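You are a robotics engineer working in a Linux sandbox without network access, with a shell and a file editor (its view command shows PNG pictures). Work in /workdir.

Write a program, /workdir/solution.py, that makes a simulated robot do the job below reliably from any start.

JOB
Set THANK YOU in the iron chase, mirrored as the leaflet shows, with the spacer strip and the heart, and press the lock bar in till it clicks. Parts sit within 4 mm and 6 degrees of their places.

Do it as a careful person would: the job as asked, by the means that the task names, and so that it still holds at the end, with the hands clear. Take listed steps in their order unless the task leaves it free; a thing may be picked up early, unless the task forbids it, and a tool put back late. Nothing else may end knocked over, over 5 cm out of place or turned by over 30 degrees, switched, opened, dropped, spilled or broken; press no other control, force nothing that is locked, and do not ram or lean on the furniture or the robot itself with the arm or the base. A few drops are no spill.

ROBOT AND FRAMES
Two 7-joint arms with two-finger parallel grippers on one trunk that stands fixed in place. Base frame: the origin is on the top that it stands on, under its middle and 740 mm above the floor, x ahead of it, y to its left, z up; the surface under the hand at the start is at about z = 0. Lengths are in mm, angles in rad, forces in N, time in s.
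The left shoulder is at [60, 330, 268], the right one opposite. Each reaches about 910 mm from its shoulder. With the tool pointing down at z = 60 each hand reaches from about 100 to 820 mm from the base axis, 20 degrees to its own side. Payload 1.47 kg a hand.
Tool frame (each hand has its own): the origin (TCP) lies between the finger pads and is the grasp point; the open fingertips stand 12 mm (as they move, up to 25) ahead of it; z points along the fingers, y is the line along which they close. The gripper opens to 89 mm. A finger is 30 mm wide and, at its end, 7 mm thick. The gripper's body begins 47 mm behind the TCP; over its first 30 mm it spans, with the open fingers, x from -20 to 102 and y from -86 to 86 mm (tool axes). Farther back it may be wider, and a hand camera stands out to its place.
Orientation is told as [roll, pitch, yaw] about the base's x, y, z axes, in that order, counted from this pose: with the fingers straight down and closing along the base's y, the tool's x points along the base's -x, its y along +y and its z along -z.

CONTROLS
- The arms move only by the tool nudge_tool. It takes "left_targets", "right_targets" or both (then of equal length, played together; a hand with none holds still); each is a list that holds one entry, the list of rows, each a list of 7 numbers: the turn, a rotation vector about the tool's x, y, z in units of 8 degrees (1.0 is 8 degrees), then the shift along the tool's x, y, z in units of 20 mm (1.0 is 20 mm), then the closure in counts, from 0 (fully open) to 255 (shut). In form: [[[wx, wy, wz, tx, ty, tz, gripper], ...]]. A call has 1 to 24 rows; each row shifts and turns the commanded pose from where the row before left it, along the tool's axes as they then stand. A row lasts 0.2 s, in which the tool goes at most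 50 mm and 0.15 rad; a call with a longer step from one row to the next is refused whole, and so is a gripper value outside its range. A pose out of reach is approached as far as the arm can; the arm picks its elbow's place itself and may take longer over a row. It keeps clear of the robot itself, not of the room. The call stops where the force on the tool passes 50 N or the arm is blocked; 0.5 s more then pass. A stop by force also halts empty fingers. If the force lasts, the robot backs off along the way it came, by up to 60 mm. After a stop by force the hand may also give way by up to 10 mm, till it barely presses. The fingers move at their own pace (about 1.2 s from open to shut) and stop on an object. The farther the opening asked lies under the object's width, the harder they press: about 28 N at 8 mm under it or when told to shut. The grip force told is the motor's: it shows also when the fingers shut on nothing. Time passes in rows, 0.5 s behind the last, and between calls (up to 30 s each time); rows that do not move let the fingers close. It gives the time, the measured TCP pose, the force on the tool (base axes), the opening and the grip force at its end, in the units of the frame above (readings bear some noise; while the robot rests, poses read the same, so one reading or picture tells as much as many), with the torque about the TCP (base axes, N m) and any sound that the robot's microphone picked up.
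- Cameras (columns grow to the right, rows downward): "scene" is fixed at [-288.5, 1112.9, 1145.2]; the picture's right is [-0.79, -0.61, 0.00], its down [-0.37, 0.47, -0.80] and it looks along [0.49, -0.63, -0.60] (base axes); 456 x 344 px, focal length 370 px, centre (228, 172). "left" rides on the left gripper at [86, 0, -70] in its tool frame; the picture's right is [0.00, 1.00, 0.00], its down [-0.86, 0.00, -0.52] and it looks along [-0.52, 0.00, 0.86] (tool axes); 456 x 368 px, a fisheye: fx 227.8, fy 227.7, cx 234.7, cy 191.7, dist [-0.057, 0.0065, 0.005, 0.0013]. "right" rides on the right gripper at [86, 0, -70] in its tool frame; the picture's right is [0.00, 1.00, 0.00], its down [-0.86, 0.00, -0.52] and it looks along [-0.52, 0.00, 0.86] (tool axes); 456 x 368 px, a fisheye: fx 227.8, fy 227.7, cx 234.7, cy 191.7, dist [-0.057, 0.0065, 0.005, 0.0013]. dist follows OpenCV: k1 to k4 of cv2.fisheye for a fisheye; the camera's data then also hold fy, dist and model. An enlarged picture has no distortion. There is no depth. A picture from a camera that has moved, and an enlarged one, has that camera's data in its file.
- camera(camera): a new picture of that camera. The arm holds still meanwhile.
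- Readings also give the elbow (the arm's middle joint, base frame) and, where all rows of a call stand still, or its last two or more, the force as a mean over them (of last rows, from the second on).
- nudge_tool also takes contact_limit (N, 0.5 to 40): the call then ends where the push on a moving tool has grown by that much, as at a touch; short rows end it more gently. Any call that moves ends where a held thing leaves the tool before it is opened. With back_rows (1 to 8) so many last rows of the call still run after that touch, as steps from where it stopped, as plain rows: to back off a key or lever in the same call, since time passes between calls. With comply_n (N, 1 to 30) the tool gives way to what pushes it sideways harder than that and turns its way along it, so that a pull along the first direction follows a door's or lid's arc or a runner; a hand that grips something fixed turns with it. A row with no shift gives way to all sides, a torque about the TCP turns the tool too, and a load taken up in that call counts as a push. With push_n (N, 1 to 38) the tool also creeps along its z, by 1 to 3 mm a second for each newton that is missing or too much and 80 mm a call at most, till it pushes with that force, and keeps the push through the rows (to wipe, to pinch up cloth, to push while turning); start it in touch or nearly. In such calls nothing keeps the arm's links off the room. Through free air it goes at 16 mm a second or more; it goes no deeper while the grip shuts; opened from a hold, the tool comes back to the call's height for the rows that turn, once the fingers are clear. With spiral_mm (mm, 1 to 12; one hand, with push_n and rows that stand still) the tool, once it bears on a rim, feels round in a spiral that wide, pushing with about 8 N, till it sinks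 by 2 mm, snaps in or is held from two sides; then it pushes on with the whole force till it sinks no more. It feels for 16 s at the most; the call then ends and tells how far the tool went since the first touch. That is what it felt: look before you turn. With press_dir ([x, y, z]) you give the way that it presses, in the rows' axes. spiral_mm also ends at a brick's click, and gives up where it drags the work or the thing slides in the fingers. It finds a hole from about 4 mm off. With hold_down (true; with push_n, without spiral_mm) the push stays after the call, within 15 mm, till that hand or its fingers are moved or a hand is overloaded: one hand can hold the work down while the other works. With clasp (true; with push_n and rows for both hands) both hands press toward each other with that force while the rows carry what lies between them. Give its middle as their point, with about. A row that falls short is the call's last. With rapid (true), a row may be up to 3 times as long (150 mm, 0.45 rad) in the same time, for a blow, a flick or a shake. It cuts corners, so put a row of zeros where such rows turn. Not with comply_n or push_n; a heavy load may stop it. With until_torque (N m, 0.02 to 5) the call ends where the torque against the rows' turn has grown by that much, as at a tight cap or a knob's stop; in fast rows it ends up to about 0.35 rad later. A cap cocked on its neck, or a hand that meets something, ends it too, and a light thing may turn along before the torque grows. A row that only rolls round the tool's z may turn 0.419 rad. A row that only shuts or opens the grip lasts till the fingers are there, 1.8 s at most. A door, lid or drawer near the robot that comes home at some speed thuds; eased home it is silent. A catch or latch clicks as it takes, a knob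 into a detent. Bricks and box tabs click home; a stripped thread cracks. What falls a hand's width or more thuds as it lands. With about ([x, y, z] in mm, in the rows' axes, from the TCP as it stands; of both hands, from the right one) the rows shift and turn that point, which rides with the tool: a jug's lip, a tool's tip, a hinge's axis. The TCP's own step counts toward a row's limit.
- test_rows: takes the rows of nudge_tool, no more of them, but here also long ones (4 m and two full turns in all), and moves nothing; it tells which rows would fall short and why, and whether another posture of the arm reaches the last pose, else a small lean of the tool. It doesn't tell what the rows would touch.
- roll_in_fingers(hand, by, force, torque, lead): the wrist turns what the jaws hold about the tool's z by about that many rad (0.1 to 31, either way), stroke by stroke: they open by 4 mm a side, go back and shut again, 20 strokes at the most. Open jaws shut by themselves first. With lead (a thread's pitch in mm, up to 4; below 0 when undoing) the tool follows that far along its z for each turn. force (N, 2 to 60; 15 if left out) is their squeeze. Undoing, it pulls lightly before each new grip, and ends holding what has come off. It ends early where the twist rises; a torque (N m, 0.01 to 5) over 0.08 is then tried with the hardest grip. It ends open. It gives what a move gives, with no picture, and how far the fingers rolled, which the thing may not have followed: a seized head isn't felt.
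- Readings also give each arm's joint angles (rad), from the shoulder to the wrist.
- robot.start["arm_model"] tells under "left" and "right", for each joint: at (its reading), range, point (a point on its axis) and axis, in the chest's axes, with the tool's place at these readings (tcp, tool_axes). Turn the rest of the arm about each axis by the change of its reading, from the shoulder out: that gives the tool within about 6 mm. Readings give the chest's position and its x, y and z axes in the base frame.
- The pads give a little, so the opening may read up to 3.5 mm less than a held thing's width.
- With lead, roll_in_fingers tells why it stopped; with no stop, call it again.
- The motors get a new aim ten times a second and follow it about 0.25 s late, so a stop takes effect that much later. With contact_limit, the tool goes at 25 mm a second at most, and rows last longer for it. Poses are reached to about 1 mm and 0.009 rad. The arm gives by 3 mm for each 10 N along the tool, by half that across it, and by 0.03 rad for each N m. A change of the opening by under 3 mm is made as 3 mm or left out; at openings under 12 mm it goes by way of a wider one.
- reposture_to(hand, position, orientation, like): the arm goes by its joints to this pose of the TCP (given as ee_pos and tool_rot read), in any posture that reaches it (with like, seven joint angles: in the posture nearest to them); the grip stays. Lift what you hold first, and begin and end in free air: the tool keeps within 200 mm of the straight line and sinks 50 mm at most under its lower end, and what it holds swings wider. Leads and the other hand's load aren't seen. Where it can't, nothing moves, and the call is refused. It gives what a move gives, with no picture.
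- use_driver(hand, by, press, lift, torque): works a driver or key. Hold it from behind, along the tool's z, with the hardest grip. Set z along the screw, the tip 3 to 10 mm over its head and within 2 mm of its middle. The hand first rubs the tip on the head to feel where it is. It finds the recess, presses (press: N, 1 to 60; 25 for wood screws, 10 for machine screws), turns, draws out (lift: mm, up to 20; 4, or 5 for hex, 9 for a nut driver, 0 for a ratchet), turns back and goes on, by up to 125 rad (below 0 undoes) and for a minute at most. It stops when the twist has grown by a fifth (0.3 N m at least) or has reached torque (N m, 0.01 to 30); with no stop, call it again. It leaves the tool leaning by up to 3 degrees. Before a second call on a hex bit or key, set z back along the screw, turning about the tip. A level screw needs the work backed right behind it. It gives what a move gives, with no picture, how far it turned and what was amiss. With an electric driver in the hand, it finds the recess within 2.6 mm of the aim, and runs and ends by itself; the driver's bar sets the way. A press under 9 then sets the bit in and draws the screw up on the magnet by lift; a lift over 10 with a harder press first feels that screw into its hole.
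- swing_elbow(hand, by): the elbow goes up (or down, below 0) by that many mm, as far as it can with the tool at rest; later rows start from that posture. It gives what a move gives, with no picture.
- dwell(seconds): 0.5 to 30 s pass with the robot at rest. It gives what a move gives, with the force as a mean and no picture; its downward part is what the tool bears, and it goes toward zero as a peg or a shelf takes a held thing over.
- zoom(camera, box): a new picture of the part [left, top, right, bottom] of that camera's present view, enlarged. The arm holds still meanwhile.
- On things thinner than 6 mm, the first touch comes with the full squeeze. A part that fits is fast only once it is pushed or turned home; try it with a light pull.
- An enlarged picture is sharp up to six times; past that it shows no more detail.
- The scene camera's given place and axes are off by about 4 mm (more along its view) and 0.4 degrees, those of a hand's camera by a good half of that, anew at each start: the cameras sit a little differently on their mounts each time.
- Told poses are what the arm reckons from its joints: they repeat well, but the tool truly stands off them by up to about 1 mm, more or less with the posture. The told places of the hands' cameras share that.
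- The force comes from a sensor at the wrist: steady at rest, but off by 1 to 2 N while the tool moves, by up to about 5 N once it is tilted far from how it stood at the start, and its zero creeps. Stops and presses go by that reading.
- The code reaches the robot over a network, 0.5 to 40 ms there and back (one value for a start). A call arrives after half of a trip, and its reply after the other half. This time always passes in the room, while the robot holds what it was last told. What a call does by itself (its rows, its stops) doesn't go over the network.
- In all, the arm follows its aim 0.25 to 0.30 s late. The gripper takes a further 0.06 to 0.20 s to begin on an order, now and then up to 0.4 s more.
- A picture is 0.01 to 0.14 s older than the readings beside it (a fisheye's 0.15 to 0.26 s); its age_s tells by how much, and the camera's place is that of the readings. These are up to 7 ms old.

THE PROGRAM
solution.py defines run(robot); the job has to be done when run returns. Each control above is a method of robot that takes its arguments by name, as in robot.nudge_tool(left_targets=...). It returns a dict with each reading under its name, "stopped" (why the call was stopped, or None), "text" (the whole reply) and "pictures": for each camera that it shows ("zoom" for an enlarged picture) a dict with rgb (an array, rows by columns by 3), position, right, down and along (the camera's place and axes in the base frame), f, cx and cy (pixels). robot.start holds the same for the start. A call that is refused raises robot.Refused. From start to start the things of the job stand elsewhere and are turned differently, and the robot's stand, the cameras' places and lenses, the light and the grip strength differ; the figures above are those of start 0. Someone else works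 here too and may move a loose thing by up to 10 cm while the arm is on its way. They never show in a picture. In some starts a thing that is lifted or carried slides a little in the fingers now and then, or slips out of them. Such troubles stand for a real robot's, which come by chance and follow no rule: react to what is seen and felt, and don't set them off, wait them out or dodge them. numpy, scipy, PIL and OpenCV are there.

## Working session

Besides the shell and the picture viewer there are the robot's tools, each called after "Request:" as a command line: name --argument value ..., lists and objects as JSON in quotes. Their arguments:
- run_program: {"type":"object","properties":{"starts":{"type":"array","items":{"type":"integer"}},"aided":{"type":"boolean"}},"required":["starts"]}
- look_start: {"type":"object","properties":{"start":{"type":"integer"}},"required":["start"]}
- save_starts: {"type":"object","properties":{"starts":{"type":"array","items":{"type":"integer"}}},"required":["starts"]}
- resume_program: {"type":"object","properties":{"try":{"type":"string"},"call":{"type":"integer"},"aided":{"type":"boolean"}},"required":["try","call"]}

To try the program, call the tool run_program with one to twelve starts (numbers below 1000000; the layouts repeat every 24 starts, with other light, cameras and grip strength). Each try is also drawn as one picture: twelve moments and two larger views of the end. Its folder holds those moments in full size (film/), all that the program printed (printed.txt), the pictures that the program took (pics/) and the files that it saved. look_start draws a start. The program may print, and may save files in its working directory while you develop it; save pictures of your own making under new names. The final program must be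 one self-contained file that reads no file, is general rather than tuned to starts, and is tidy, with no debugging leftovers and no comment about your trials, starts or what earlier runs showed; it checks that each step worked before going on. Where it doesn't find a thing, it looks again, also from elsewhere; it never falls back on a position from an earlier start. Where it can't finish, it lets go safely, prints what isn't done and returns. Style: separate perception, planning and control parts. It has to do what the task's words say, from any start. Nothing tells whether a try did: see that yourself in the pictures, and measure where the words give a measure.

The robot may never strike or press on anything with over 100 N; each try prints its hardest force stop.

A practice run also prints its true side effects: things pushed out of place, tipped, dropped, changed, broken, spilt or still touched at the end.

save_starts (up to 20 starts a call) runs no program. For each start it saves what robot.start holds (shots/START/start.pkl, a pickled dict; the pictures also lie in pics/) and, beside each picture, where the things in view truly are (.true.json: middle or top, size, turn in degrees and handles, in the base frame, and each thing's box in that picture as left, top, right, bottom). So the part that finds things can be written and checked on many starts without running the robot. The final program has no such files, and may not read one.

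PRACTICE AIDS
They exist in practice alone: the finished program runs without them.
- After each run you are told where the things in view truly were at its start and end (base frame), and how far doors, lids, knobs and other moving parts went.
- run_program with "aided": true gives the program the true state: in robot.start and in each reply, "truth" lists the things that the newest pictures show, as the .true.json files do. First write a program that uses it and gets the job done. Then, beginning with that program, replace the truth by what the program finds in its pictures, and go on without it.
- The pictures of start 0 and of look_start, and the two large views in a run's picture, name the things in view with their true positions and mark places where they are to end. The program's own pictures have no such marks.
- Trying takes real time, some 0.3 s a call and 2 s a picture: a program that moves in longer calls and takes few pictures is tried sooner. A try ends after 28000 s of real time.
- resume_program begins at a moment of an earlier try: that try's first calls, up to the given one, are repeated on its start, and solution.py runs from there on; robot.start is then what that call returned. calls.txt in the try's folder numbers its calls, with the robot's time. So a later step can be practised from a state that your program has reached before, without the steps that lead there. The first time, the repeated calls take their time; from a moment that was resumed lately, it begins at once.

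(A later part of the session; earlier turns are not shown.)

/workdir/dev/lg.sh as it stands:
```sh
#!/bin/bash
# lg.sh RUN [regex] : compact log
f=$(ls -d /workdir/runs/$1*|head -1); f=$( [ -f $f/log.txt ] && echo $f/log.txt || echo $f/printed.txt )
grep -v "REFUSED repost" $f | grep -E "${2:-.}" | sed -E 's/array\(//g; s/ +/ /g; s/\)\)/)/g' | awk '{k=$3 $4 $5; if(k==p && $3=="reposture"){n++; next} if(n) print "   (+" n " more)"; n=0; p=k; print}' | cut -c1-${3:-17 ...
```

```bash
cd /workdir; cat src/b1_fitting.py
```

```text
# =============================================================================
# Perception
# =============================================================================

class View:
    """An undistorted picture and the pose of the camera that took it."""

    def __init__(self, picture, mount_error=np.eye(4)):
        left, _, right = np.linalg.svd(np.c_[picture["right"], picture["down"], picture["along"]])
        self.frame = pose(picture["position"], left @ right) @ mount_error
        self.eye = self.frame[:3, 3]
        self.focal = picture["f"]
        self.centre = np.array([picture["cx"], picture["cy"]]) - 0.5
        self.rgb = np.asarray(picture["rgb"], np.float32)
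        self.tones = np.sqrt(cv2.GaussianBlur(self.rgb, (0, 0), 0.8) + 4)

    def project(self, points):
        local = (points - self.eye) @ self.frame[:3, :3]
        return local[..., :2] / np.maximum(local[..., 2:], 1.0) * self.focal + self.centre

    def shows(self, pixels, border=2):
        return ((pixels > border) & (pixels < np.array(self.rgb.shape[1::-1]) - 1 - border)).all(-1)

    def pixels_per_mm(self, point):
        return self.focal / max((point - self.eye) @ self.frame[:3, 2], 1.0)


def sample(image, pixels):
    return cv2.remap(image, pixels.astype(np.float32), None, cv2.INTER_LINEAR,
                     borderMode=cv2.BORDER_REPLICATE)


@dataclass
class Edges:
    """Points on a model's visible edges, each with the edge's direction.

    Where `polar` is set, the picture gets brighter toward the right of that direction.
    """
    points: np.ndarray
    tangents: np.ndarray
    polar: np.ndarray

    def __add__(self, other):
        return Edges(np.r_[self.points, other.points], np.r_[self.tangents, other.tangents],
                     np.r_[self.polar, other.polar])

    def __getitem__(self, chosen):
        return Edges(self.points[chosen], self.tangents[chosen], self.polar[chosen])


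def line_edges(lines, spacing, margin=0.0, polar=False):
    points, tangents = [np.zeros((0, 3))], [np.zeros((0, 3))]
    for start, end in np.array(lines, float):
        length = np.linalg.norm(end - start)
        count = max(int((length - 2 * margin) / spacing), 1)
        along = length / 2 + (np.arange(count) - (count - 1) / 2) * spacing
        tangents.append(np.tile(unit(end - start), (count, 1)))
        points.append(start + along[:, None] * tangents[-1])
    points = np.vstack(points)
    return Edges(points, np.vstack(tangents), np.full(len(points), polar))


def outline_edges(outlines, height, spacing, margin=0.0, polar=False):
    return line_edges([((*a, height), (*b, height)) for outline in outlines
                       for a, b in zip(outline, np.roll(outline, -1, 0))], spacing, margin, polar)


@cache
def sharp_box_edges(shape):
    """A box's edges, and the normals of the two faces that meet at each point."""
    edges, normals = line_edges([], 1), []
    for along in np.eye(3):
        for first, second in ((1, 1), (1, -1), (-1, 1), (-1, -1)):
            a, b = first * np.roll(along, 1), second * np.roll(along, 2)
            line = line_edges([((a + b - along) * shape.half, (a + b + along) * shape.half)],
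                              min(shape.half @ along / 6, 5.0), 1 + shape.bevel)
            edges += line
            normals += [(a, b)] * len(line.points)
    return edges, np.array(normals)


def box_edges(shape, eye):
    """The edges of a slightly rounded box, as they appear from the eye."""
    edges, normals = sharp_box_edges(shape)
    sight, corner = unit(eye - edges.points), normals.sum(1)
    facing = (normals * sight[:, None]).sum(2)
    bulge = unit(np.where(facing.min(1)[:, None] > 0, corner, np.cross(edges.tangents, sight)))
    bulge *= np.sign((bulge * corner).sum(1))[:, None]
    if shape is LOCK_BAR:       # its steel mirrors the table well before it curves out of sight
        bulge = unit(bulge + corner)
    points = edges.points + shape.bevel * (bulge - corner)
    shown = facing.max(1) > 0.25 if shape in STRIPS else (
        (facing.max(1) > 0.06) & ((facing.min(1) < 0) | (facing.min(1) > 0.08)))
    return Edges(points, edges.tangents, edges.polar)[shown]


@cache
def face_picture(shape, per_mm=8):
    """The shape's face from above, head up: 1 on the glyph, 0 beside it."""
    width, length = np.ceil(2 * shape.half[:2] * per_mm).astype(int)
    corners = [np.round(16 * per_mm * (shape.half[:2] + outline * (1, -1)) - 8).astype(np.int32)
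               for outline in shape.face]
    return cv2.fillPoly(np.zeros((length, width), np.uint8), corners, 1, shift=4).astype(np.float32)


def on_glyph(shape, points):
    pixels = 8 * (shape.half[:2] + points[None, :, :2] * (1, -1))
    return sample(face_picture(shape), pixels)[0] > 0.5


@cache
def face_edges(shape):
    return outline_edges(shape.face, shape.half[2], 2.0, 0.3, polar=shape is not CHASE)


def glyph_edges(shape, eye):
    """Where the dark, raised glyph borders on the bright body of its block."""
    edges = face_edges(shape)
    outward = np.cross(edges.tangents, Z)
    sight = eye - edges.points
    rise = shape.relief * sight / sight[:, 2:]
    wall_shows = (outward * sight).sum(1) > 0
    behind = edges.points + 0.7 * outward + np.where(wall_shows[:, None], rise, -rise)
    clear = ~on_glyph(shape, behind) & (abs(behind[:, :2]) < shape.half[:2] - 0.3).all(1)
    points = edges.points + np.outer(~wall_shows, shape.relief * Z)
    return Edges(points, edges.tangents, edges.polar)[clear]


@cache
def wall_edges(inner):
    """The top and the foot of the chase's outer or inner walls."""
    half = BED + RIM_BEVEL if inner else CHASE.half[:2] - RIM_BEVEL
    outline = np.array(rectangle(*-half, *half))[::-1 if inner else 1]
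    return [outline_edges([outline], height, 3.0, 3.0, True)
            for height in (CHASE.half[2], -CHASE.half[2] + RIM_BEVEL)]


def chase_edges(eye):
    """The chase is darker than what lies behind it, and its rim brighter than its walls."""
    edges = face_edges(CHASE)
    for inner in (False, True):
        top, foot = wall_edges(inner)
        lean = (np.cross(top.tangents, Z) * unit(eye - top.points)).sum(1)
        edges += top[lean < -0.15 * inner] + replace(top, tangents=-top.tangents)[lean > 0.08]
        if not inner:
            edges += foot[lean > 0]
    return edges


def face_shows(shape, eye):
    return bool(shape.face) and unit(eye - shape.half[2] * Z)[2] > 0.25


def visible_edges(shape, eye):
    if shape is CHASE:
        return chase_edges(eye)
    edges = box_edges(shape, eye)
    if face_shows(shape, eye) and not shape.relief:
        edges += face_edges(shape)
    elif face_shows(shape, eye):
        sight = eye - edges.points
        for height in shape.half[2] + np.array([0.0, 0.5, 1.0]) * shape.relief:
            ahead = np.maximum(height - edges.points[:, 2:], 0) / sight[:, 2:]
            clear = ~on_glyph(shape, edges.points + ahead * sight)
            edges, sight = edges[clear], sight[clear]
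        edges += glyph_edges(shape, eye)
    return edges


def hidden(points, eye, boxes):
    """Which of the points lie behind one of the boxes, each a pose and half its size."""
    result = np.zeros(len(points), bool)
    for frame, half in boxes:
        start = apply(inverse(frame), points)
        ray = apply(inverse(frame), eye) - start + 1e-9
        low, high = (-half - start) / ray, (half - start) / ray
        enter, leave = np.minimum(low, high).max(1), np.maximum(low, high).min(1)
        result |= (enter < leave) & (leave > 0) & (enter < 1)
    return result


def find_edges(view, edges, frame, reach):
    """Searches across each edge; gives the edge's normal, the offset in pixels and the contrast."""
    points = apply(frame, edges.points)
    pixels = view.project(points)
    along = unit(view.project(points + edges.tangents @ frame[:3, :3].T) - pixels)
    across = np.c_[-along[:, 1], along[:, 0]]
    step = max(reach / 12, 0.5)
    offsets = np.arange(-np.ceil(reach / step) - 2, np.ceil(reach / step) + 2.5) * step
    line = pixels[:, None] + across[:, None] * offsets[:, None]
    profile = sum(sample(view.tones, line + k * along[:, None]) for k in (-2.5, 0, 2.5)) / 3
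    slope = profile[:, 4:] - profile[:, :-4] if step < 0.6 else profile[:, 3:-1] - profile[:, 1:-3]
    contrast = np.where(edges.polar[:, None], slope @ np.array([0.8, 0.55, 0.2]),
                        np.linalg.norm(slope, axis=2))
    offsets = offsets[2:-2]
    peak = (contrast[:, 1:-1] >= contrast[:, :-2]) & (contrast[:, 1:-1] >= contrast[:, 2:])
    best = (peak * contrast[:, 1:-1] * np.exp(-(offsets[1:-1] / reach) ** 2)).argmax(1)
    rows = np.arange(len(best))
    before, top, after = (contrast[rows, best + k] for k in range(3))
    offset = offsets[best + 1] + step * np.clip(
        0.5 * (before - after) / (before - 2 * top + after - 1e-9), -1, 1)
    return across, offset, top * (peak[rows, best] & view.shows(pixels))


@dataclass
class Fit:
    frame: np.ndarray
    score: float        # the share of the model's edges that the pictures confirm
    count: int = 0      # how many edge points were in view

    @property
    def evidence(self):
        return self.count * (self.score - 0.5)


def edges_in_view(views, model, frame, boxes):
    seen = []
    for view in views:
        edges = model(apply(inverse(frame), view.eye))
        points = apply(frame, edges.points)
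        edges = edges[view.shows(view.project(points)) & ~hidden(points, view.eye, boxes)]
        if len(edges.points) > 3:
            seen.append((view, edges))
    return seen


def fit_edges(views, model, guess, reaches, slack=(10.0, 10.0, 10.0, 0.5, 0.5, 0.5), boxes=()):
    """Moves a model, within about `slack` of the guess, onto the edges in the pictures.

    `model` gives the edges for an eye in the model's frame; `reaches` are the search
    widths in mm, round by round; `boxes` may hide parts of it.
    """
    frame, stiffness = guess.copy(), np.diag(1 / np.square(slack))
    for count, reach in enumerate(reaches):
        if count % 3 == 0:
            seen = edges_in_view(views, model, frame, boxes)
            if not seen:
                return Fit(guess, 0.0)
        slopes, errors, weights = [], [], []
        for view, edges in seen:
            width = max(reach * view.pixels_per_mm(frame[:3, 3]), 1.5)
            across, offset, contrast = find_edges(view, edges, frame, width)
            points = apply(frame, edges.points)
            moved = view.project(points + 0.1 * frame[:3, :3].T[:, None]) - view.project(points)
            gradient = (moved * across).sum(2).T / 0.1
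            slopes.append(np.c_[gradient, np.cross(edges.points, gradient)] / width)
            errors.append(offset / width)
            weights.append(np.clip(contrast / 0.7 - 0.2, 0, 1) * (1 + edges.polar))
        slopes, errors, weights = np.vstack(slopes), np.hstack(errors), np.hstack(weights)
        drift = inverse(guess) @ frame
        drift = np.r_[drift[:3, 3], cv2.Rodrigues(drift[:3, :3])[0].ravel()]
        step = np.zeros(6)
        for _ in range(4):
            weighted = slopes.T * weights / (1 + ((errors - slopes @ step) / 0.35) ** 2)
            step = np.linalg.solve(weighted @ slopes + stiffness,
                                   weighted @ errors - stiffness @ drift)
        frame = frame @ pose(step[:3], rotation(step[3:]))
    confirmed = []
    for view, edges in seen:
        scale = view.pixels_per_mm(frame[:3, 3])
        _, offset, contrast = find_edges(view, edges, frame, max(1.5 * scale, 4.0))
        confirmed += list(np.clip(contrast / 0.4 - 0.3, 0, 1)
                          * np.exp(-(offset / max(0.5 * scale, 1.6)) ** 2))
    return Fit(frame, np.mean(confirmed), len(confirmed))


def fit_shape(views, shape, guess, reach=2.5, **options):
    marks = np.r_[shape.corners(guess), [guess[:3, 3]]]
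    views = [view for view in views if view.shows(view.project(marks)).any()]
    reaches = [*np.geomspace(reach, 0.6, 7), 0.6, 0.6]
    return fit_edges(views, lambda eye: visible_edges(shape, eye), guess, reaches, **options)


def camera_mount_error(view, tool, opening):
    """How the camera sits on its mount, from the outline of the open fingers; None if unclear."""
    y, tip = opening / 2, fingertip(opening)
    lines = np.array([((-14.3, y, tip - 24), (-14.3, y, tip - 4)),
                      ((-11.3, y, tip - 0.7), (11.3, y, tip - 0.7)),
                      ((13.5, y + 3, tip), (13.5, y + 6, tip)),
                      ((15, y + 7, tip - 4), (15, y + 7, tip - 15))])
    edges = line_edges([*lines[:, ::-1], *lines * (1, -1, 1)], 1.0, polar=True)
    fit = fit_edges([view], lambda eye: edges, tool, [7, 6, 5, 4, 3, 2, 1.5, 1, 0.7, 0.6, 0.5],
                    slack=(8, 8, 8, 0.006, 0.006, 0.006))
    if fit.score > 0.65:
        return inverse(view.frame) @ tool @ inverse(fit.frame) @ view.frame
```

```bash
cd /workdir; cat src/b2_search.py
```

```text
class TopView:
    """Pictures taken from one place, laid side by side as a plan of the level `height`.

    Columns run along the base's x and rows against its y, so nothing is mirrored.
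    """
    MM = 2.0

    def __init__(self, views, low, high, height=26.0, boxes=()):
        self.views, self.height, self.boxes = views, height, boxes
        self.eye = views[0].eye
        self.origin = np.array([low[0], high[1]], float)
        columns, rows = ((np.array(high) - low) / self.MM).astype(int)
        cells = np.stack(np.meshgrid(np.arange(columns), np.arange(rows)), -1)
        grid, self.table = self.place(cells), self.place(cells, 0.0).reshape(-1, 3)
        self.rgb = np.zeros((rows, columns, 3), np.float32)
        self.valid = np.zeros((rows, columns), bool)
        for view in views:
            pixels = view.project(grid)
            shown = view.shows(pixels)
            blur = 0.35 * self.MM * view.pixels_per_mm(grid[rows // 2, columns // 2])
            rgb = sample(cv2.GaussianBlur(view.rgb, (0, 0), np.clip(blur, 0.4, 4)), pixels)
            both = shown & self.valid
            if both.sum() > 100:
                rgb *= np.median((self.rgb[both] + 2) / (rgb[both] + 2), axis=0)
            self.rgb[shown & ~both] = rgb[shown & ~both]
            self.valid |= shown
        self.valid &= ~hidden(grid.reshape(-1, 3), self.eye, boxes).reshape(rows, columns)
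        self.tones = np.sqrt(self.rgb + 4)

    def place(self, pixels, height=None):
        """Where a thing at the given height is, if it shows at these pixels."""
        flat = self.origin + np.asarray(pixels) * (self.MM, -self.MM)
        points = np.concatenate([flat, np.full(flat[..., :1].shape, self.height)], -1)
        if height is None:
            return points
        return self.eye + (points - self.eye) * (height - self.eye[2]) / (self.height - self.eye[2])

    def behind(self, boxes):
        """The pixels at which one of the boxes stands in front of the table."""
        return hidden(self.table, self.eye, boxes).reshape(self.valid.shape)

    def without(self, boxes):
        """A copy in which the table behind the boxes is left out."""
        other = copy(self)
        other.valid = self.valid & ~self.behind(boxes)
        return other

    def green(self):
        red, green, _ = cv2.split(self.rgb)
        return self.valid & (green > 1.25 * red + 4)


def kernel(width, height):
    return np.ones((int(height / TopView.MM) | 1, int(width / TopView.MM) | 1), np.uint8)


def morph(mask, operation, width, height):
    return cv2.morphologyEx(mask.astype(np.uint8), operation, kernel(width, height),
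                            borderType=cv2.BORDER_CONSTANT, borderValue=0) > 0


def find_mat(tops):
    """The mat as a pose and half its size, or None."""
    points = np.vstack([top.place(np.argwhere(morph(top.green(), cv2.MORPH_OPEN, 30, 30))[:, ::-1],
                                  MAT_TOP)[:, :2] for top in tops])
    if len(points) < 1000:
        return None
    cells = np.round((points - points.min(0)) / 10).astype(int)
    coarse = np.zeros(cells.max(0) + 1, np.uint8)
    coarse[tuple(cells.T)] = 1
    _, labels, stats, _ = cv2.connectedComponentsWithStats(coarse)
    areas = stats[labels[tuple(cells.T)], cv2.CC_STAT_AREA]
    middle, size, angle = cv2.minAreaRect(points[areas > 0.2 * areas.max()].astype(np.float32))
    return (pose((*middle, MAT_TOP / 2), rotation(np.radians(angle) * Z)),
            np.array([*size, MAT_TOP]) / 2)


def find_leaflet(tops, mat):
    """The leaflet's foot, a long strip of bare paper behind the mat: its x and its two ends."""
    strips = []
    for top in tops:
        bright = top.rgb.max(2)
        greyness = top.rgb.min(2) / (bright + 1)
        wood = np.median(greyness[top.valid & ~top.green()])
        paper = top.valid & (greyness > np.clip(1.42 * wood, 0.68, 0.76)) & (bright > 45)
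        strip = morph(morph(paper, cv2.MORPH_CLOSE, 0, 6), cv2.MORPH_OPEN, 0, 160)
        strips.append(top.place(np.argwhere(strip & ~top.green())[:, ::-1], 0.0))
    points = np.vstack(strips)
    points = points[points[:, 0] > mat[0][0, 3] + mat[1][:2].min() - 30]
    if len(points) > 100:
        x, y, _ = points[points[:, 0] < points[:, 0].min() + 20].T
        return x.min(), min(y.min(), y.max() - LEAFLET_WIDTH), max(y.max(), y.min() + LEAFLET_WIDTH)


def scan(top, image, rate, count):
    """The best places for a pattern at any turn: (value, pixel, heading), best first.

    `rate` gives the value at each pixel of an image in which the pattern runs along the rows.
    """
    side = int(np.hypot(*image.shape))
    middle = np.array(image.shape[::-1]) / 2
    usable = morph(top.valid, cv2.MORPH_ERODE, 6, 6).astype(np.float32)
    found = []
    for degrees in range(0, 180, 3):
        warp = cv2.getRotationMatrix2D(middle, -degrees, 1)
        warp[:, 2] += side / 2 - middle
        values = rate(*(cv2.warpAffine(layer, warp, (side, side)) for layer in (image, usable)))
        for _ in range(3):
            _, value, _, at = cv2.minMaxLoc(values)
            cv2.circle(values, at, 15, -1e3, -1)
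            found.append((value, cv2.invertAffineTransform(warp) @ (*at, 1), np.radians(degrees)))
    best = []
    for value, at, angle in sorted(found, key=lambda entry: -entry[0]):
        if len(best) < count and all(np.linalg.norm(at - other) > 16
                                     or abs(np.sin(angle - turned)) > 0.3
                                     for _, other, turned in best):
            best.append((value, at, angle))
    return best


def shifted(image, right, down):
    """The image as seen from that many mm farther right and down."""
    return np.roll(image, (-round(down / TopView.MM), -round(right / TopView.MM)), (0, 1))


def mean(image, width, height):
    return cv2.blur(image, kernel(width, height).shape[::-1])


def scan_bright_rectangles(top, image, length, widths, count):
    def rate(turned, usable):
        sides = []
        for right, down, span, gaps in ((0, 1, (0.9 * length, 0), widths),
                                        (1, 0, (0, 0.8 * min(widths)), [length])):
            slope = cv2.Sobel(turned, -1, right, down, scale=0.25) * usable
            slope = mean(slope / (abs(slope) + 1.5), *span)
            rise, fall = (cv2.dilate(sign * slope, kernel(8 * right, 4 * down)) for sign in (1, -1))
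            sides.append(np.max([np.minimum(shifted(rise, -right * gap / 2, -down * gap / 2),
                                            shifted(fall, right * gap / 2, down * gap / 2))
                                 for gap in gaps], 0))
        return sides[0] + 0.5 * sides[1]
    return scan(top, image, rate, count)


def colours(views, frame, points):
    """The colours at some of a part's points, from the picture that shows most of them."""
    pixels = [view.project(apply(frame, points)) for view in views]
    best = np.argmax([view.shows(at).sum() for view, at in zip(views, pixels)])
    shown = views[best].shows(pixels[best])
    return 1 + sample(views[best].rgb, pixels[best][None])[0][shown if shown.sum() > 2 else ...]


def best_fit(views, shape, guesses, reach, **options):
    return max((fit_shape(views, shape, guess, reach, **options) for guess in guesses),
               key=lambda fit: fit.score)


def spread(frame, reach, heights=(0,)):
    """Poses around a frame, shifted in its own plane and to the given heights."""
    return [frame @ pose(shift) for shift in product((0, -reach, reach), (0, -reach, reach), heights)]


def label_strength(views, frame):
    """How much the place of the chase's label looks like brass, from 0 to 1."""
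    points = [(x, y, CHASE.half[2]) for x in (-23, -19, -15, 15, 19, 23) for y in (60, 62, 64)]
    red, _, blue = np.median(colours(views, frame, points), axis=0)
    return np.clip((red - blue) / (red + 30), 0, 1)


def find_chase(top):
    """Looks for the dark rim, and takes the end with the brass label for the head."""
    def rate(turned, usable):
        x, y = (CHASE.half[:2] + BED) / 2
        long, short = mean(turned * usable, 2 * x, 10), mean(turned * usable, 10, 2 * y)
        walls = [shifted(long, 0, y), shifted(long, 0, -y), shifted(short, x, 0),
                 shifted(short, -x, 0)]
        return sum(walls) + 2 * np.min(walls, 0)
    valley = cv2.morphologyEx(top.tones[..., 1], cv2.MORPH_BLACKHAT, kernel(36, 36))
    (_, at, angle), = scan(top, np.tanh(valley / 2.5), rate, 1)
    guess = pose(top.place(at, MAT_TOP + CHASE.size[2]) - CHASE.half[2] * Z, rotation(angle * Z))
    away = unit((guess[:3, 3] - top.eye) * (1, 1, 0))
    fit = best_fit(top.views, CHASE, [pose(k * away) @ guess for k in (0, 4, 8)], 6.0,
                   boxes=top.boxes, slack=(10, 10, 4, 0.08, 0.08, 0.3))
    guess = max((fit.frame, fit.frame @ turn(np.pi * Z)),
                key=lambda frame: label_strength(top.views, frame))
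    return fit_shape(top.views, CHASE, guess, boxes=top.boxes, slack=(4, 4, 4, 0.05, 0.05, 0.1))


def top_colour(shape, views, frame, across=0.55):
    """The colour of a part's upper side, or, with `across` over 1, of what lies beside it."""
    up = upper_axis(frame)
    along = np.eye(3)[np.argmax(shape.half * (up == 0))]
    line = np.outer(np.linspace(-0.88, 0.88, 32), along) + up
    return np.percentile(colours(views, frame, (line + across * np.cross(up, along)) * shape.half),
                         60, axis=0)


def blueness(shape, views, frame):
    """Blue over red on a part's upper side: about 0.4 on a block, 0.7 on the spacer, 1 on steel."""
    red, _, blue = top_colour(shape, views, frame) + top_colour(shape, views, frame, -0.55)
    return blue / red


def ends_show(shape, views, frame):
    """Whether a strip's colour stops at both its ends, unlike that of a stretch of bare table."""
    steps = np.outer(np.arange(5, 20, 2), X)
    for end in (1, -1):
        edge = (upper_axis(frame) + end * X) * shape.half
        inner, outer = (np.median(colours(views, frame, edge + k * steps), 0) for k in (1, -1))
        if abs(np.log(inner / outer)).max() < 0.25:
            return False
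    return True


def looks_like(shape, views, frame):
    """Whether the part's upper side has the colours that it should have."""
    if shape is CHASE:
        return label_strength(views, frame) > 0.25
    up = upper_axis(frame)
    if shape.relief and up[2] < 1:
        return blueness(shape, views, frame) < 0.6
    if shape.relief:
        points = PATCH[np.all(abs(PATCH) < shape.half - 2, -1)] + shape.half[2] * Z
        dark = np.median(colours(views, frame, points[on_glyph(shape, points)] + shape.relief * Z), 0)
        light = np.percentile(colours(views, frame, points[~on_glyph(shape, points)]), 75, axis=0)
        return (light[0] > 1.25 * dark[0] and light[0] > 1.5 * light[2]
                and dark[2] / dark[0] > light[2] / light[0] - 0.05)
    red, green, blue = np.maximum(*(top_colour(shape, views, frame, k) for k in (-0.55, 0.55)))
    for sign in (1, -1):
        beside = top_colour(shape, views, frame, sign * (1 + 3.5 / (shape.half @ abs(np.cross(up, X)))))
        on_steel = shape is SPACER and beside.max() < 1.25 * beside.min()
        if blue < 1.15 * beside[2] and not on_steel:
            return False
    return green < 1.25 * red and (blue > 0.7 * red if shape is LOCK_BAR else blue < 0.98 * red)


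def settled(shape, frame, up, plane, eye):
    """The pose on a plane, side `up` on top, that looks from the eye about like the frame."""
    top = frame[:3, 3] + shape.half @ abs(upper_axis(frame)) * Z
    eye, top = apply(inverse(plane), [eye, top])
    x, y, _ = eye + (top - eye) * (2 * shape.half @ abs(up) - eye[2]) / (top[2] - eye[2])
    return plane @ pose((x, y, 0), rotation(heading(inverse(plane) @ frame) * Z)) @ lying(shape, up)


def fit_block(views, shape, guess, supports, boxes):
    """The best fit for a block near the guess: level on its support, unless tilted fits better."""
    rests = [settled(shape, guess, Z, plane, views[0].eye) for plane in supports(shape, guess)]
    level = best_fit(views, shape, rests, 3.0, boxes=boxes, slack=(6, 6, 1, 0.01, 0.01, 0.3))
    if level.score < 0.8:
        level = best_fit(views, shape, [frame for rest in rests for frame in spread(rest, 3.5)], 2.5,
                         boxes=boxes, slack=(6, 6, 1, 0.01, 0.01, 0.3))
    free = best_fit(views, shape, [guess, level.frame], 3.0, boxes=boxes,
                    slack=(6, 6, 6, 0.3, 0.3, 0.3))
    return free if free.score > level.score + 0.04 else level


def fit_strip(views, shape, guess, supports, boxes=()):
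    """The best fit for the spacer or the lock bar, lying on any of its long sides near the guess.

    `supports` gives the planes on which a part may rest at a pose; if it fits on none of them,
    it is taken to lean on something.
    """
    def rests(frame, sideways):
        for plane, up in product(supports(shape, frame), (Z, Y, -Z, -Y)[:4 if shape.face else 2]):
            for y in (0, -sideways, sideways):
                yield settled(shape, frame, up, plane, views[0].eye) @ pose(y * np.cross(up, X))

    def best(frames, reach):
        ups = [(frame, abs(upper_axis(frame))) for frame in frames]
        fits = [fit_shape(views, shape, frame, reach, boxes=boxes,
                          slack=np.r_[10 - 9.7 * up, 0.005 + 0.1 * up + 0.005 * (1 - X)])
                for frame, up in ups]
        return max(fits, key=lambda fit: fit.evidence + 20 * looks_like(shape, views, fit.frame))

    fit = best(rests(guess, 7.0), 4.0)
    fit = best([fit.frame @ pose(x * X) for x in range(-48, 49, 6)], 4.0)
    fit = best(rests(fit.frame, 2.5), 2.5)
    leaning = best_fit(views, shape, [fit.frame @ turn(pitch * Y) for pitch in (0, 0.2, -0.2)], 5.0,
                       boxes=boxes) if fit.score < 0.7 else fit
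    return leaning if leaning.score > fit.score + 0.15 else fit


def find_strips(top, supports):
    """Fits for whatever might be the spacer or the lock bar: a list of (shape, fit).

    The bluer of two like strips is rather the lock bar.
    """
    found = []
    for value, at, angle in scan_bright_rectangles(top, top.tones[..., 2], 139, (8, 12, 16, 20), 4):
        for shape, sign, usual in ((SPACER, 1, 0.75), (LOCK_BAR, -1, 0.95)):
            flat = pose(top.place(at) - shape.half[1] * Z, rotation(angle * Z)) @ turn(np.pi / 2 * X)
            if value > 0.6 or (value > 0.3 and looks_like(shape, top.views, flat)):
                fit = fit_strip(top.views, shape, flat, supports, top.boxes)
                if fit.count > 40 and all(test(shape, top.views, fit.frame)
                                          for test in (looks_like, ends_show)):
                    miss = sign * (blueness(shape, top.views, fit.frame) - usual)
                    fit.score -= 0.5 * np.clip(miss, 0, 0.25)
                    found.append((shape, fit))
    return found


def fit_toppled(views, shape, guesses, boxes):
    """The best fit for a block that lies as in one of the guesses, wherever its face may point."""
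    slack = np.r_[6 - 5 * abs(upper_axis(guesses[0])), 0.02 + 0.3 * abs(upper_axis(guesses[0]))]
    twins = [guess @ turn(np.pi * axis) for guess in guesses for axis in (0 * X, X, Y, Z)]
    fits = [fit_shape(views, shape, twin, 4.0, boxes=boxes, slack=slack)
            for twin in twins if twin[2, 2] < 0.7]
    return max(fits, key=lambda fit: fit.evidence + 3 * (fit.frame[:3, 2] @ guesses[0][:3, 2]))


def find_toppled(top, shape, skip, supports):
    """Fits for a block that lies on a side or on its face: a list of (shape, fit)."""
    red, _, blue = cv2.split(cv2.GaussianBlur(top.rgb, (0, 0), 1.0) + 6)
    warmth = cv2.morphologyEx(np.maximum(np.log(red / blue), 0), cv2.MORPH_TOPHAT, kernel(80, 80))
    warmth = mean(warmth * (top.valid & ~skip & (red > 1.6 * blue)), 20, 20)
    found = []
    for _ in range(4):
        _, value, _, at = cv2.minMaxLoc(warmth)
        cv2.circle(warmth, at, int(35 / top.MM), 0, -1)
        spot = pose(top.place(at, 18.0))
        for plane, up in product(supports(shape, spot) if value > 0.2 else [], (X, Y, -Z)):
            x, y, _ = apply(inverse(plane), spot[:3, 3])
            guesses = [plane @ frame @ lying(shape, up) for angle in np.arange(12) * np.pi / 12
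                       for frame in spread(pose((x, y, 0), rotation(angle * Z)), 5.0)]
            rough = max((fit_edges(top.views, lambda eye: box_edges(shape, eye), guess, [5, 4, 3, 2],
                                   np.r_[8 - 7 * abs(up), 0.02 + 0.3 * abs(up)], top.boxes)
                         for guess in guesses), key=lambda fit: fit.evidence)
            fit = fit_toppled(top.views, shape, [rough.frame], top.boxes)
            found += [(shape, fit)] * int(looks_like(shape, top.views, fit.frame))
    return found


PATCH = 2.0 * np.stack(np.meshgrid(np.arange(-24, 25), np.arange(24, -25, -1), [0]), -1)[:, :, 0]


@cache
def face_patterns(only):
    """One or every block's face at every turn, on a 2 mm grid: its key, pattern and area."""
    keys, patterns, areas = [], [], []
    for shape in [only] if only else BLOCKS.values():
        blurred = cv2.GaussianBlur(face_picture(shape), (0, 0), 8)
        for angle in np.radians(np.arange(0, 180 if shape.reversible else 360, 12)):
            local = PATCH[10:-10, 10:-10] @ rotation(angle * Z)
            area = (abs(local[..., :2]) < shape.half[:2]).all(-1).ravel()
            pattern = -sample(blurred, 8 * (shape.half[:2] + local[..., :2] * (1, -1))).ravel()
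            keys.append((shape, angle))
            patterns.append(unit((pattern - pattern[area].mean()) * area))
            areas.append(area)
    return keys, np.array(patterns, np.float32), np.array(areas, np.float32)


def identify_block(views, spot, supports, boxes, only=None):
    """Which block's face, level or tilted, shows near the spot: (shape, fit) or None."""
    view = max(views, key=lambda view: view.shows(view.project(spot + PATCH[::3, ::3])).sum())
    feature = cv2.GaussianBlur(view.tones @ np.float32([1, 0, -0.4]), (0, 0),
                               np.clip(0.7 * view.pixels_per_mm(spot), 0.3, 6))
    keys, patterns, areas = face_patterns(only)
    matches = []
    for tilt in [0 * X] + [0.38 * rotation(k * np.pi / 4 * Z) @ X for k in range(8)]:
        plane = pose(spot, rotation(tilt))
        patch = sample(feature, view.project(apply(plane, PATCH)))
        windows = np.lib.stride_tricks.sliding_window_view(patch - patch.mean(), (29, 29))
        windows = windows.reshape(-1, 29 * 29).T
        variance = areas @ windows ** 2 - (areas @ windows) ** 2 / areas.sum(1, keepdims=True)
        likeness = patterns @ windows / np.sqrt(variance + 0.1 * areas.sum(1, keepdims=True))
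        for k in np.argsort(-likeness.max(1))[:3]:
            (shape, angle), (row, column) = keys[k], divmod(likeness[k].argmax(), 21)
            depth = (shape.half[2] + shape.relief / 2) * Z
            matches.append((likeness[k].max(), shape,
                            plane @ pose(PATCH[row + 14, column + 14] - depth, rotation(angle * Z))))
    matches.sort(key=lambda match: -match[0])
    matches = [match for k, match in enumerate(matches) if match[0] > 0.5
               and [other[1] for other in matches[:k]].count(match[1]) < (4 if only else 2)]
    fits = [(likeness, shape, fit_block(views, shape, guess, supports, boxes))
            for likeness, shape, guess in matches[:5]]
    fits = [entry for entry in fits if looks_like(entry[1], views, entry[2].frame)]
    if fits:
        return max(fits, key=lambda entry: entry[0] + 2 * entry[2].score)[1:]


def block_spots(top, skip):
    """Places with dark strokes and edges that run all ways, outside the pixels to skip."""
    red, usable = top.tones[..., 0], morph(top.valid & ~skip, cv2.MORPH_ERODE, 4, 4)
    slope = (cv2.Sobel(red, -1, 1, 0) + 1j * cv2.Sobel(red, -1, 0, 1)) / 4
    strength = np.clip(abs(slope) - 0.5, 0, 1.5) * usable
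    direction = strength * np.exp(2j * np.angle(slope))
    stroke = cv2.morphologyEx(red, cv2.MORPH_BLACKHAT, kernel(40, 40))
    stroke = np.clip(stroke - 1, 0, 1) * (usable & ~morph(top.green(), cv2.MORPH_DILATE, 4, 4))
    strength, along, across, stroke = (cv2.GaussianBlur(layer, (0, 0), 11 / top.MM) for layer in
                                       (strength, direction.real, direction.imag, stroke))
    busy = np.sqrt(np.maximum(strength - np.hypot(along, across), 0) * np.minimum(stroke, 0.3))
    spots = []
    while len(spots) < 16 and busy.max() > 0.24:
        at = cv2.minMaxLoc(busy)[3]
        spots.append(top.place(at, 28.0))
        cv2.circle(busy, at, int(30 / top.MM), 0, -1)
    return spots


class Camera:
    """The camera on one hand.  It takes pictures where the hand stands and never moves it."""

    def __init__(self, robot, hand):
        self.robot, self.hand = robot, hand
        self.lens = robot.start["pictures"][hand.side]
        self.mount_error = None

    def zoom(self, points):
        """An enlarged picture that shows the points, as far as they are in sight."""
        lens, error = self.lens, np.eye(4) if self.mount_error is None else self.mount_error
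        local = apply(inverse(self.hand.pose @ CAMERA_IN_TOOL @ error), points)
        angle = np.arctan2(np.hypot(local[:, 0], local[:, 1]), local[:, 2]).clip(0, 1.4)
        radius = angle * np.polyval([*lens["dist"][::-1], 1], angle ** 2)
        pixels = lens["f"] * radius[:, None] * unit(local[:, :2]) + (lens["cx"], lens["cy"])
        size = np.array(lens["rgb"].shape[1::-1])
        low = np.clip(pixels.min(0), 0, size - 30)
        high = np.clip(pixels.max(0), low + 30, size)
        reply = self.robot.zoom(camera=self.hand.side, box=[*low.tolist(), *high.tolist()])
        return View(reply["pictures"]["zoom"], error)

    def own_boxes(self):
        """The parts of the hand that may hide things."""
        return placed(self.hand.pose, grown(finger_boxes(self.hand.opening), 1.2)
                      + [box((-22, -90, -90), (22, 90, -46))])

    def calibrate(self):
        """Finds how the camera sits on its mount, unless that is known; the fingers are open."""
        if self.mount_error is None:
            view = self.zoom(apply(self.hand.pose, CORNERS * (20, 60, 15) + 4 * Z))
            self.mount_error = camera_mount_error(view, self.hand.pose, self.hand.opening)

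    def top_view(self, low, high, tiles=2):
        xs, ys = (np.linspace(low[k], high[k], tiles + 1) for k in (0, 1))
        views = [self.zoom([(x, y, 20) for x in np.linspace(x0 - 10, x1 + 10, 3)
                            for y in np.linspace(y0 - 10, y1 + 10, 3)])
                 for x0, x1 in zip(xs, xs[1:]) for y0, y1 in zip(ys, ys[1:])]
        return TopView(views, low, high, boxes=self.own_boxes())

    def close_views(self, shape, frame, margin):
        """One picture of a block, or one of each half of a long part."""
        corners = CORNERS * (shape.half + margin)
        if shape.relief:
            return [self.zoom(apply(frame, corners))]
        return [self.zoom(apply(frame, corners * (0.55, 1, 1) + 0.45 * end * corners[-1] * X))
                for end in (1, -1)]

    def find_parts(self, top, known, supports, thorough):
        """Sightings (shape, fit) in a top view, outside the `known` boxes."""
        skip = top.behind(known)
        found, chase = find_strips(top, supports), find_chase(top)
        if chase.score > 0.55 and looks_like(CHASE, top.views, chase.frame):
            found.append((CHASE, chase))
            skip |= top.behind(grown(placed(chase.frame, chase_boxes()[1:]), 2))
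        for spot in block_spots(top, skip):
            match = identify_block(top.views, spot, supports, top.boxes)
            if thorough and (not match or match[1].score < 0.8):
                view = self.zoom(spot + 45 * CORNERS * (1, 1, 0.3))
                match = identify_block([view], spot, supports, top.boxes)
            found += [match] if match else []
        return [(shape, fit) for shape, fit in found if fit.score > 0.55]

    def measure(self, shape, guess, supports, boxes):
        """The pose of a lying part near the guess, or None if it isn't there."""
        views, boxes = self.close_views(shape, guess, 18), boxes + self.own_boxes()
        if shape in STRIPS:
            fit = fit_strip(views, shape, guess, supports, boxes)
            flipped = fit.frame @ turn(np.pi * X)
            if not any(face_shows(shape, apply(inverse(frame), views[0].eye))
                       for frame in (fit.frame, flipped)) and flipped[:3, 2] @ guess[:3, 2] > 0:
                fit.frame = flipped
        elif upper_axis(guess)[2] < 1:
            fit = fit_toppled(views, shape, spread(guess, 3.0, (0, -3, 3))[::2], boxes)
        else:
            fits = [fit_block(views, shape, guess, supports, boxes)]
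            if fits[0].score < 0.85:
                match = identify_block(views, guess[:3, 3] * (1, 1, 0) + 29 * Z, supports, boxes, shape)
                fits += [match[1]] if match else []
            fit = fit_shape(views, shape, max(fits, key=lambda fit: fit.score).frame, 1.2,
                            boxes=boxes, slack=(10, 10, 10, 0.01, 0.01, 0.5))
        if fit.score > 0.62 and looks_like(shape, views, fit.frame):
            return nearest_twin(shape, fit.frame, guess)

    def measure_held(self, shape, grasp):
        """The tool's pose in the frame of the part that it holds, or None if that is unclear."""
        guess, boxes = self.hand.pose @ inverse(grasp), self.own_boxes()
        views = self.close_views(shape, guess, 7)
        across = abs(grasp[:3, 1])
        slack = np.r_[3 - 1.5 * across, 0.01 + 0.15 * across]
        fit = fit_shape(views, shape, guess, boxes=boxes, slack=slack)
        if fit.score < 0.8:
            slides = [guess @ pose(grasp[:3, :3] @ (x, 0, z), rotation(angle * across))
                      for x in (-10, -5, 0, 5, 10) for z in (0, 4) for angle in (-0.2, 0, 0.2)]
            fit = max([fit] + [fit_shape(views, shape, slide, 3.0, boxes=boxes, slack=slack)
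                               for slide in slides], key=lambda one: one.evidence)
        if fit.score > 0.55:
            return inverse(fit.frame) @ self.hand.pose

    def measure_offered(self, shape, guess, boxes):
        """The pose of a strip that the other hand holds out, or None."""
        fit = best_fit(self.close_views(shape, guess, 12), shape, spread(guess, 4.0), 3.5,
                       boxes=boxes + self.own_boxes(), slack=(4, 4, 2, 0.02, 0.03, 0.05))
        return fit.frame if fit.score > 0.5 else None

    def measure_chase(self, guess, contents, boxes, from_above):
        """The chase's pose near the guess, or None.

        Only from above does enough of it show to tell its height and tilt.
        """
        views = self.close_views(CHASE, guess, (10, 10, 0))
        boxes = boxes + self.own_boxes() + grown(placed(guess, contents), 1.5)
        if from_above:
            level = pose((*guess[:2, 3], MAT_TOP + CHASE.half[2]), rotation(heading(guess) * Z))
            options = dict(boxes=boxes, slack=(5, 5, 4, 0.05, 0.05, 0.1))
            fit = fit_shape(views, CHASE, guess, 3.5, **options)
            if fit.score < 0.75:
                guesses = spread(guess, 5, (-3, 3)) + spread(level, 5, (0, -MAT_TOP))
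                fit = best_fit(views, CHASE, guesses, 3.5, **options)
            fit = best_fit(views, CHASE, spread(fit.frame, 1.2), 1.5, **options)
            return fit.frame if fit.score > 0.6 else None
        fit = fit_shape(views, CHASE, guess, boxes=boxes, slack=(0.3, 0.3, 0.2, 3e-4, 3e-4, 0.006))
        moved = best_fit(views, CHASE, spread(guess, 2.0), 2.5, boxes=boxes,
                         slack=(2, 2, 0.15, 3e-4, 3e-4, 0.05))
        fit = moved if moved.score > fit.score + 0.12 else fit
        return fit.frame if fit.score > 0.5 and distance(fit.frame, guess)[0] < 4 else None
```

```bash
cd /workdir; cat dev/sum.sh; for s in 1 2; do echo == $s; dev/sum.sh 020_start$s 'Again|REFUSED|TEST|!|False|reposture|real' 40 200; done
```

```text
#!/bin/bash
# sum.sh RUN [regex] [lines]: each kind of event at most 3 times
/workdir/dev/lg.sh $1 "${2:-Again|PICK|SEATED|!}" ${4:-130} | awk '{k=$3" "$4" "$5" "$6" "$7; if($3=="SEATED"||$3=="PICK")k=$3 $4; c[k]++; if(c[k]<=3) print}' | head -${3:-30}
== 1
#81 137s plan T left 0 0.8 False
#89 150s PICK T left open 56.0 tuck 0 grasp [ 2. 0. 25.2] [-1. 0. 0.] goal False
#95 161s ! nudge_ stopped in row 20 (left hand): the held thing left the tool; the commanded pose is now the measured one [0.1, 0.1, -0.4]
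#95 161s Again: the T slipped out.
#102 166s plan T left 0 1.1 False
#107 178s PICK T left open 56.0 tuck 0 grasp [ 2. 0. 25.2] [-1. 0. 0.] goal False
#118 194s sink True to 3.3 False ([-4.1, -3.1, 4.1]), [-0., -0., 1.])
#130 205s plan H right 0 0.9 False
#139 224s PICK H right open 56.0 tuck 0 grasp [-5. 0. 25.2] [-1. 0. 0.] goal False
#143 231s ! nudge_ stopped in row 4 (right hand): the held thing left the tool; the commanded pose is now the measured one [0.0, 0.2, 0.0]
#143 231s Again: the H slipped out.
#153 239s plan H right 0 0.9 False
#158 256s measure H False 0.95 (374.4,117.3,18.3 y156.4 T0.1) true(375,117,18.4 y156 T0) vs guess [3.33 -1.97 0.56 r[ 0.1 -0.1 0.1]]
#158 256s Again: the H is not where it was.
#168 260s plan H right 0 0.9 False
#174 276s PICK H right open 56.0 tuck 0 grasp [-5. 0. 25.2] [1. 0. 0.] goal False
#187 294s sink True to 3.3 False ([-4.6, -3.4, 4.7]), [-0., 0., -0.])
#199 309s plan A left 0 2.6 False
#207 324s PICK A left open 56.0 tuck 0 grasp [ 1.8 0. 25.9] [ 0.96 0. -0.3 ] goal False
#219 341s sink True to 5.8 False ([-5.2, -3.6, 7.7]), [ 0., -0., -0.])
#252 394s plan N right 0 0.9 False
#258 406s PICK N right open 56.0 tuck 0 grasp [-5. 0. 25.2] [-1. 0. 0.] goal False
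#270 420s sink True to 2.8 False ([-4. , -2. , 4.6]), [-0., 0., -0.])
#282 433s plan K left 0 4.0 False
#290 446s PICK K left open 56.0 tuck 0 grasp [-1.2 0. 25.9] [-0.96 0. 0.3 ] goal False
#303 465s sink True to 17.0 False ([-6.3, -3.9, 19.2]), [ 0., -0., 0.])
#306 471s sink True to 6.3 False ([-1.5, -3.4, 7.1]), [-2., -0., 2.])
#318 482s plan spacer right 0 0.4 False
#325 501s Again: the arm was held up.
#325 501s plan spacer right 0 0.4 False
#331 508s PICK spacer right open 23.0 tuck 0 grasp [ 0. 0. 22.5] [1. 0. 0.] goal False
#344 525s sink True to 15.0 False ([ -4.1, -17.8, 15.4]), [-0., 0., -0.])
#347 531s sink True to 0.3 False ([ 1.2, -18.3, 1.6]), [-0., 1., 2.])
#368 558s plan Y left 0 0.6 False
#376 573s PICK Y left open 56.0 tuck 0 grasp [ 0. 0. 25.2] [-1. 0. 0.] goal False
#387 587s Again: the Y slipped out.
#400 610s Again: the Y does not lie flat in its slot.
#418 639s plan Y left 0 0.6 False
#423 650s measure Y False 0.98 (375.9,-0.5,17.8 y-0.5 T0.2) true(375,0,18.4 y0 T0) vs guess [1.33 0.40 0.05 r[ 0.1 -0.1 0. ]]
#423 650s Again: the Y is not where it was.
== 2
#85 137s plan T left 0 0.7 False
#93 150s PICK T left open 56.0 tuck 0 grasp [ 2. 0. 25.2] [1. 0. 0.] goal False
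#104 165s sink True to 3.3 False ([-3.3, -2.5, 4. ]), [ 0., -0., -0.])
#116 180s plan H right 0 0.9 False
#125 196s PICK H right open 56.0 tuck 0 grasp [-5. 0. 25.2] [-1. 0. 0.] goal False
#136 212s sink True to 3.8 False ([-5.6, -2.8, 4.8]), [ 0., -0., -1.])
#148 224s plan A right 0 8.7 False
#153 233s PICK A right open 56.0 tuck 0 grasp [ 7.1 0. 24.9] [ 0.85 0. -0.52] goal False
#164 246s sink True to 9.8 False ([-4.4, -2.9, 10.4]), [ 0., -0., -0.])
#177 263s plan N right 0 0.9 False
#182 269s PICK N right open 56.0 tuck 0 grasp [-5. 0. 25.2] [-1. 0. 0.] goal False
#193 281s sink True to 3.8 False ([-6.6, -2.5, 4.1]), [-0., -1., -0.])
#227 338s plan K right 0 0.9 False
#236 356s PICK K right open 56.0 tuck 0 grasp [-5. 0. 25.2] [-1. 0. 0.] goal False
#247 370s sink True to 17.0 False ([-5.4, -3.2, 17.1]), [ 0., -0., -1.])
#250 375s sink True to 4.3 False ([-1.5, -2.8, 4.6]), [ 1., 0., -1.])
#270 402s Again: no way to take the spacer.
#284 425s Again: no way to take the spacer.
#299 449s Again: no way to take the spacer.
#540 818s real 1110 cpu 322
```

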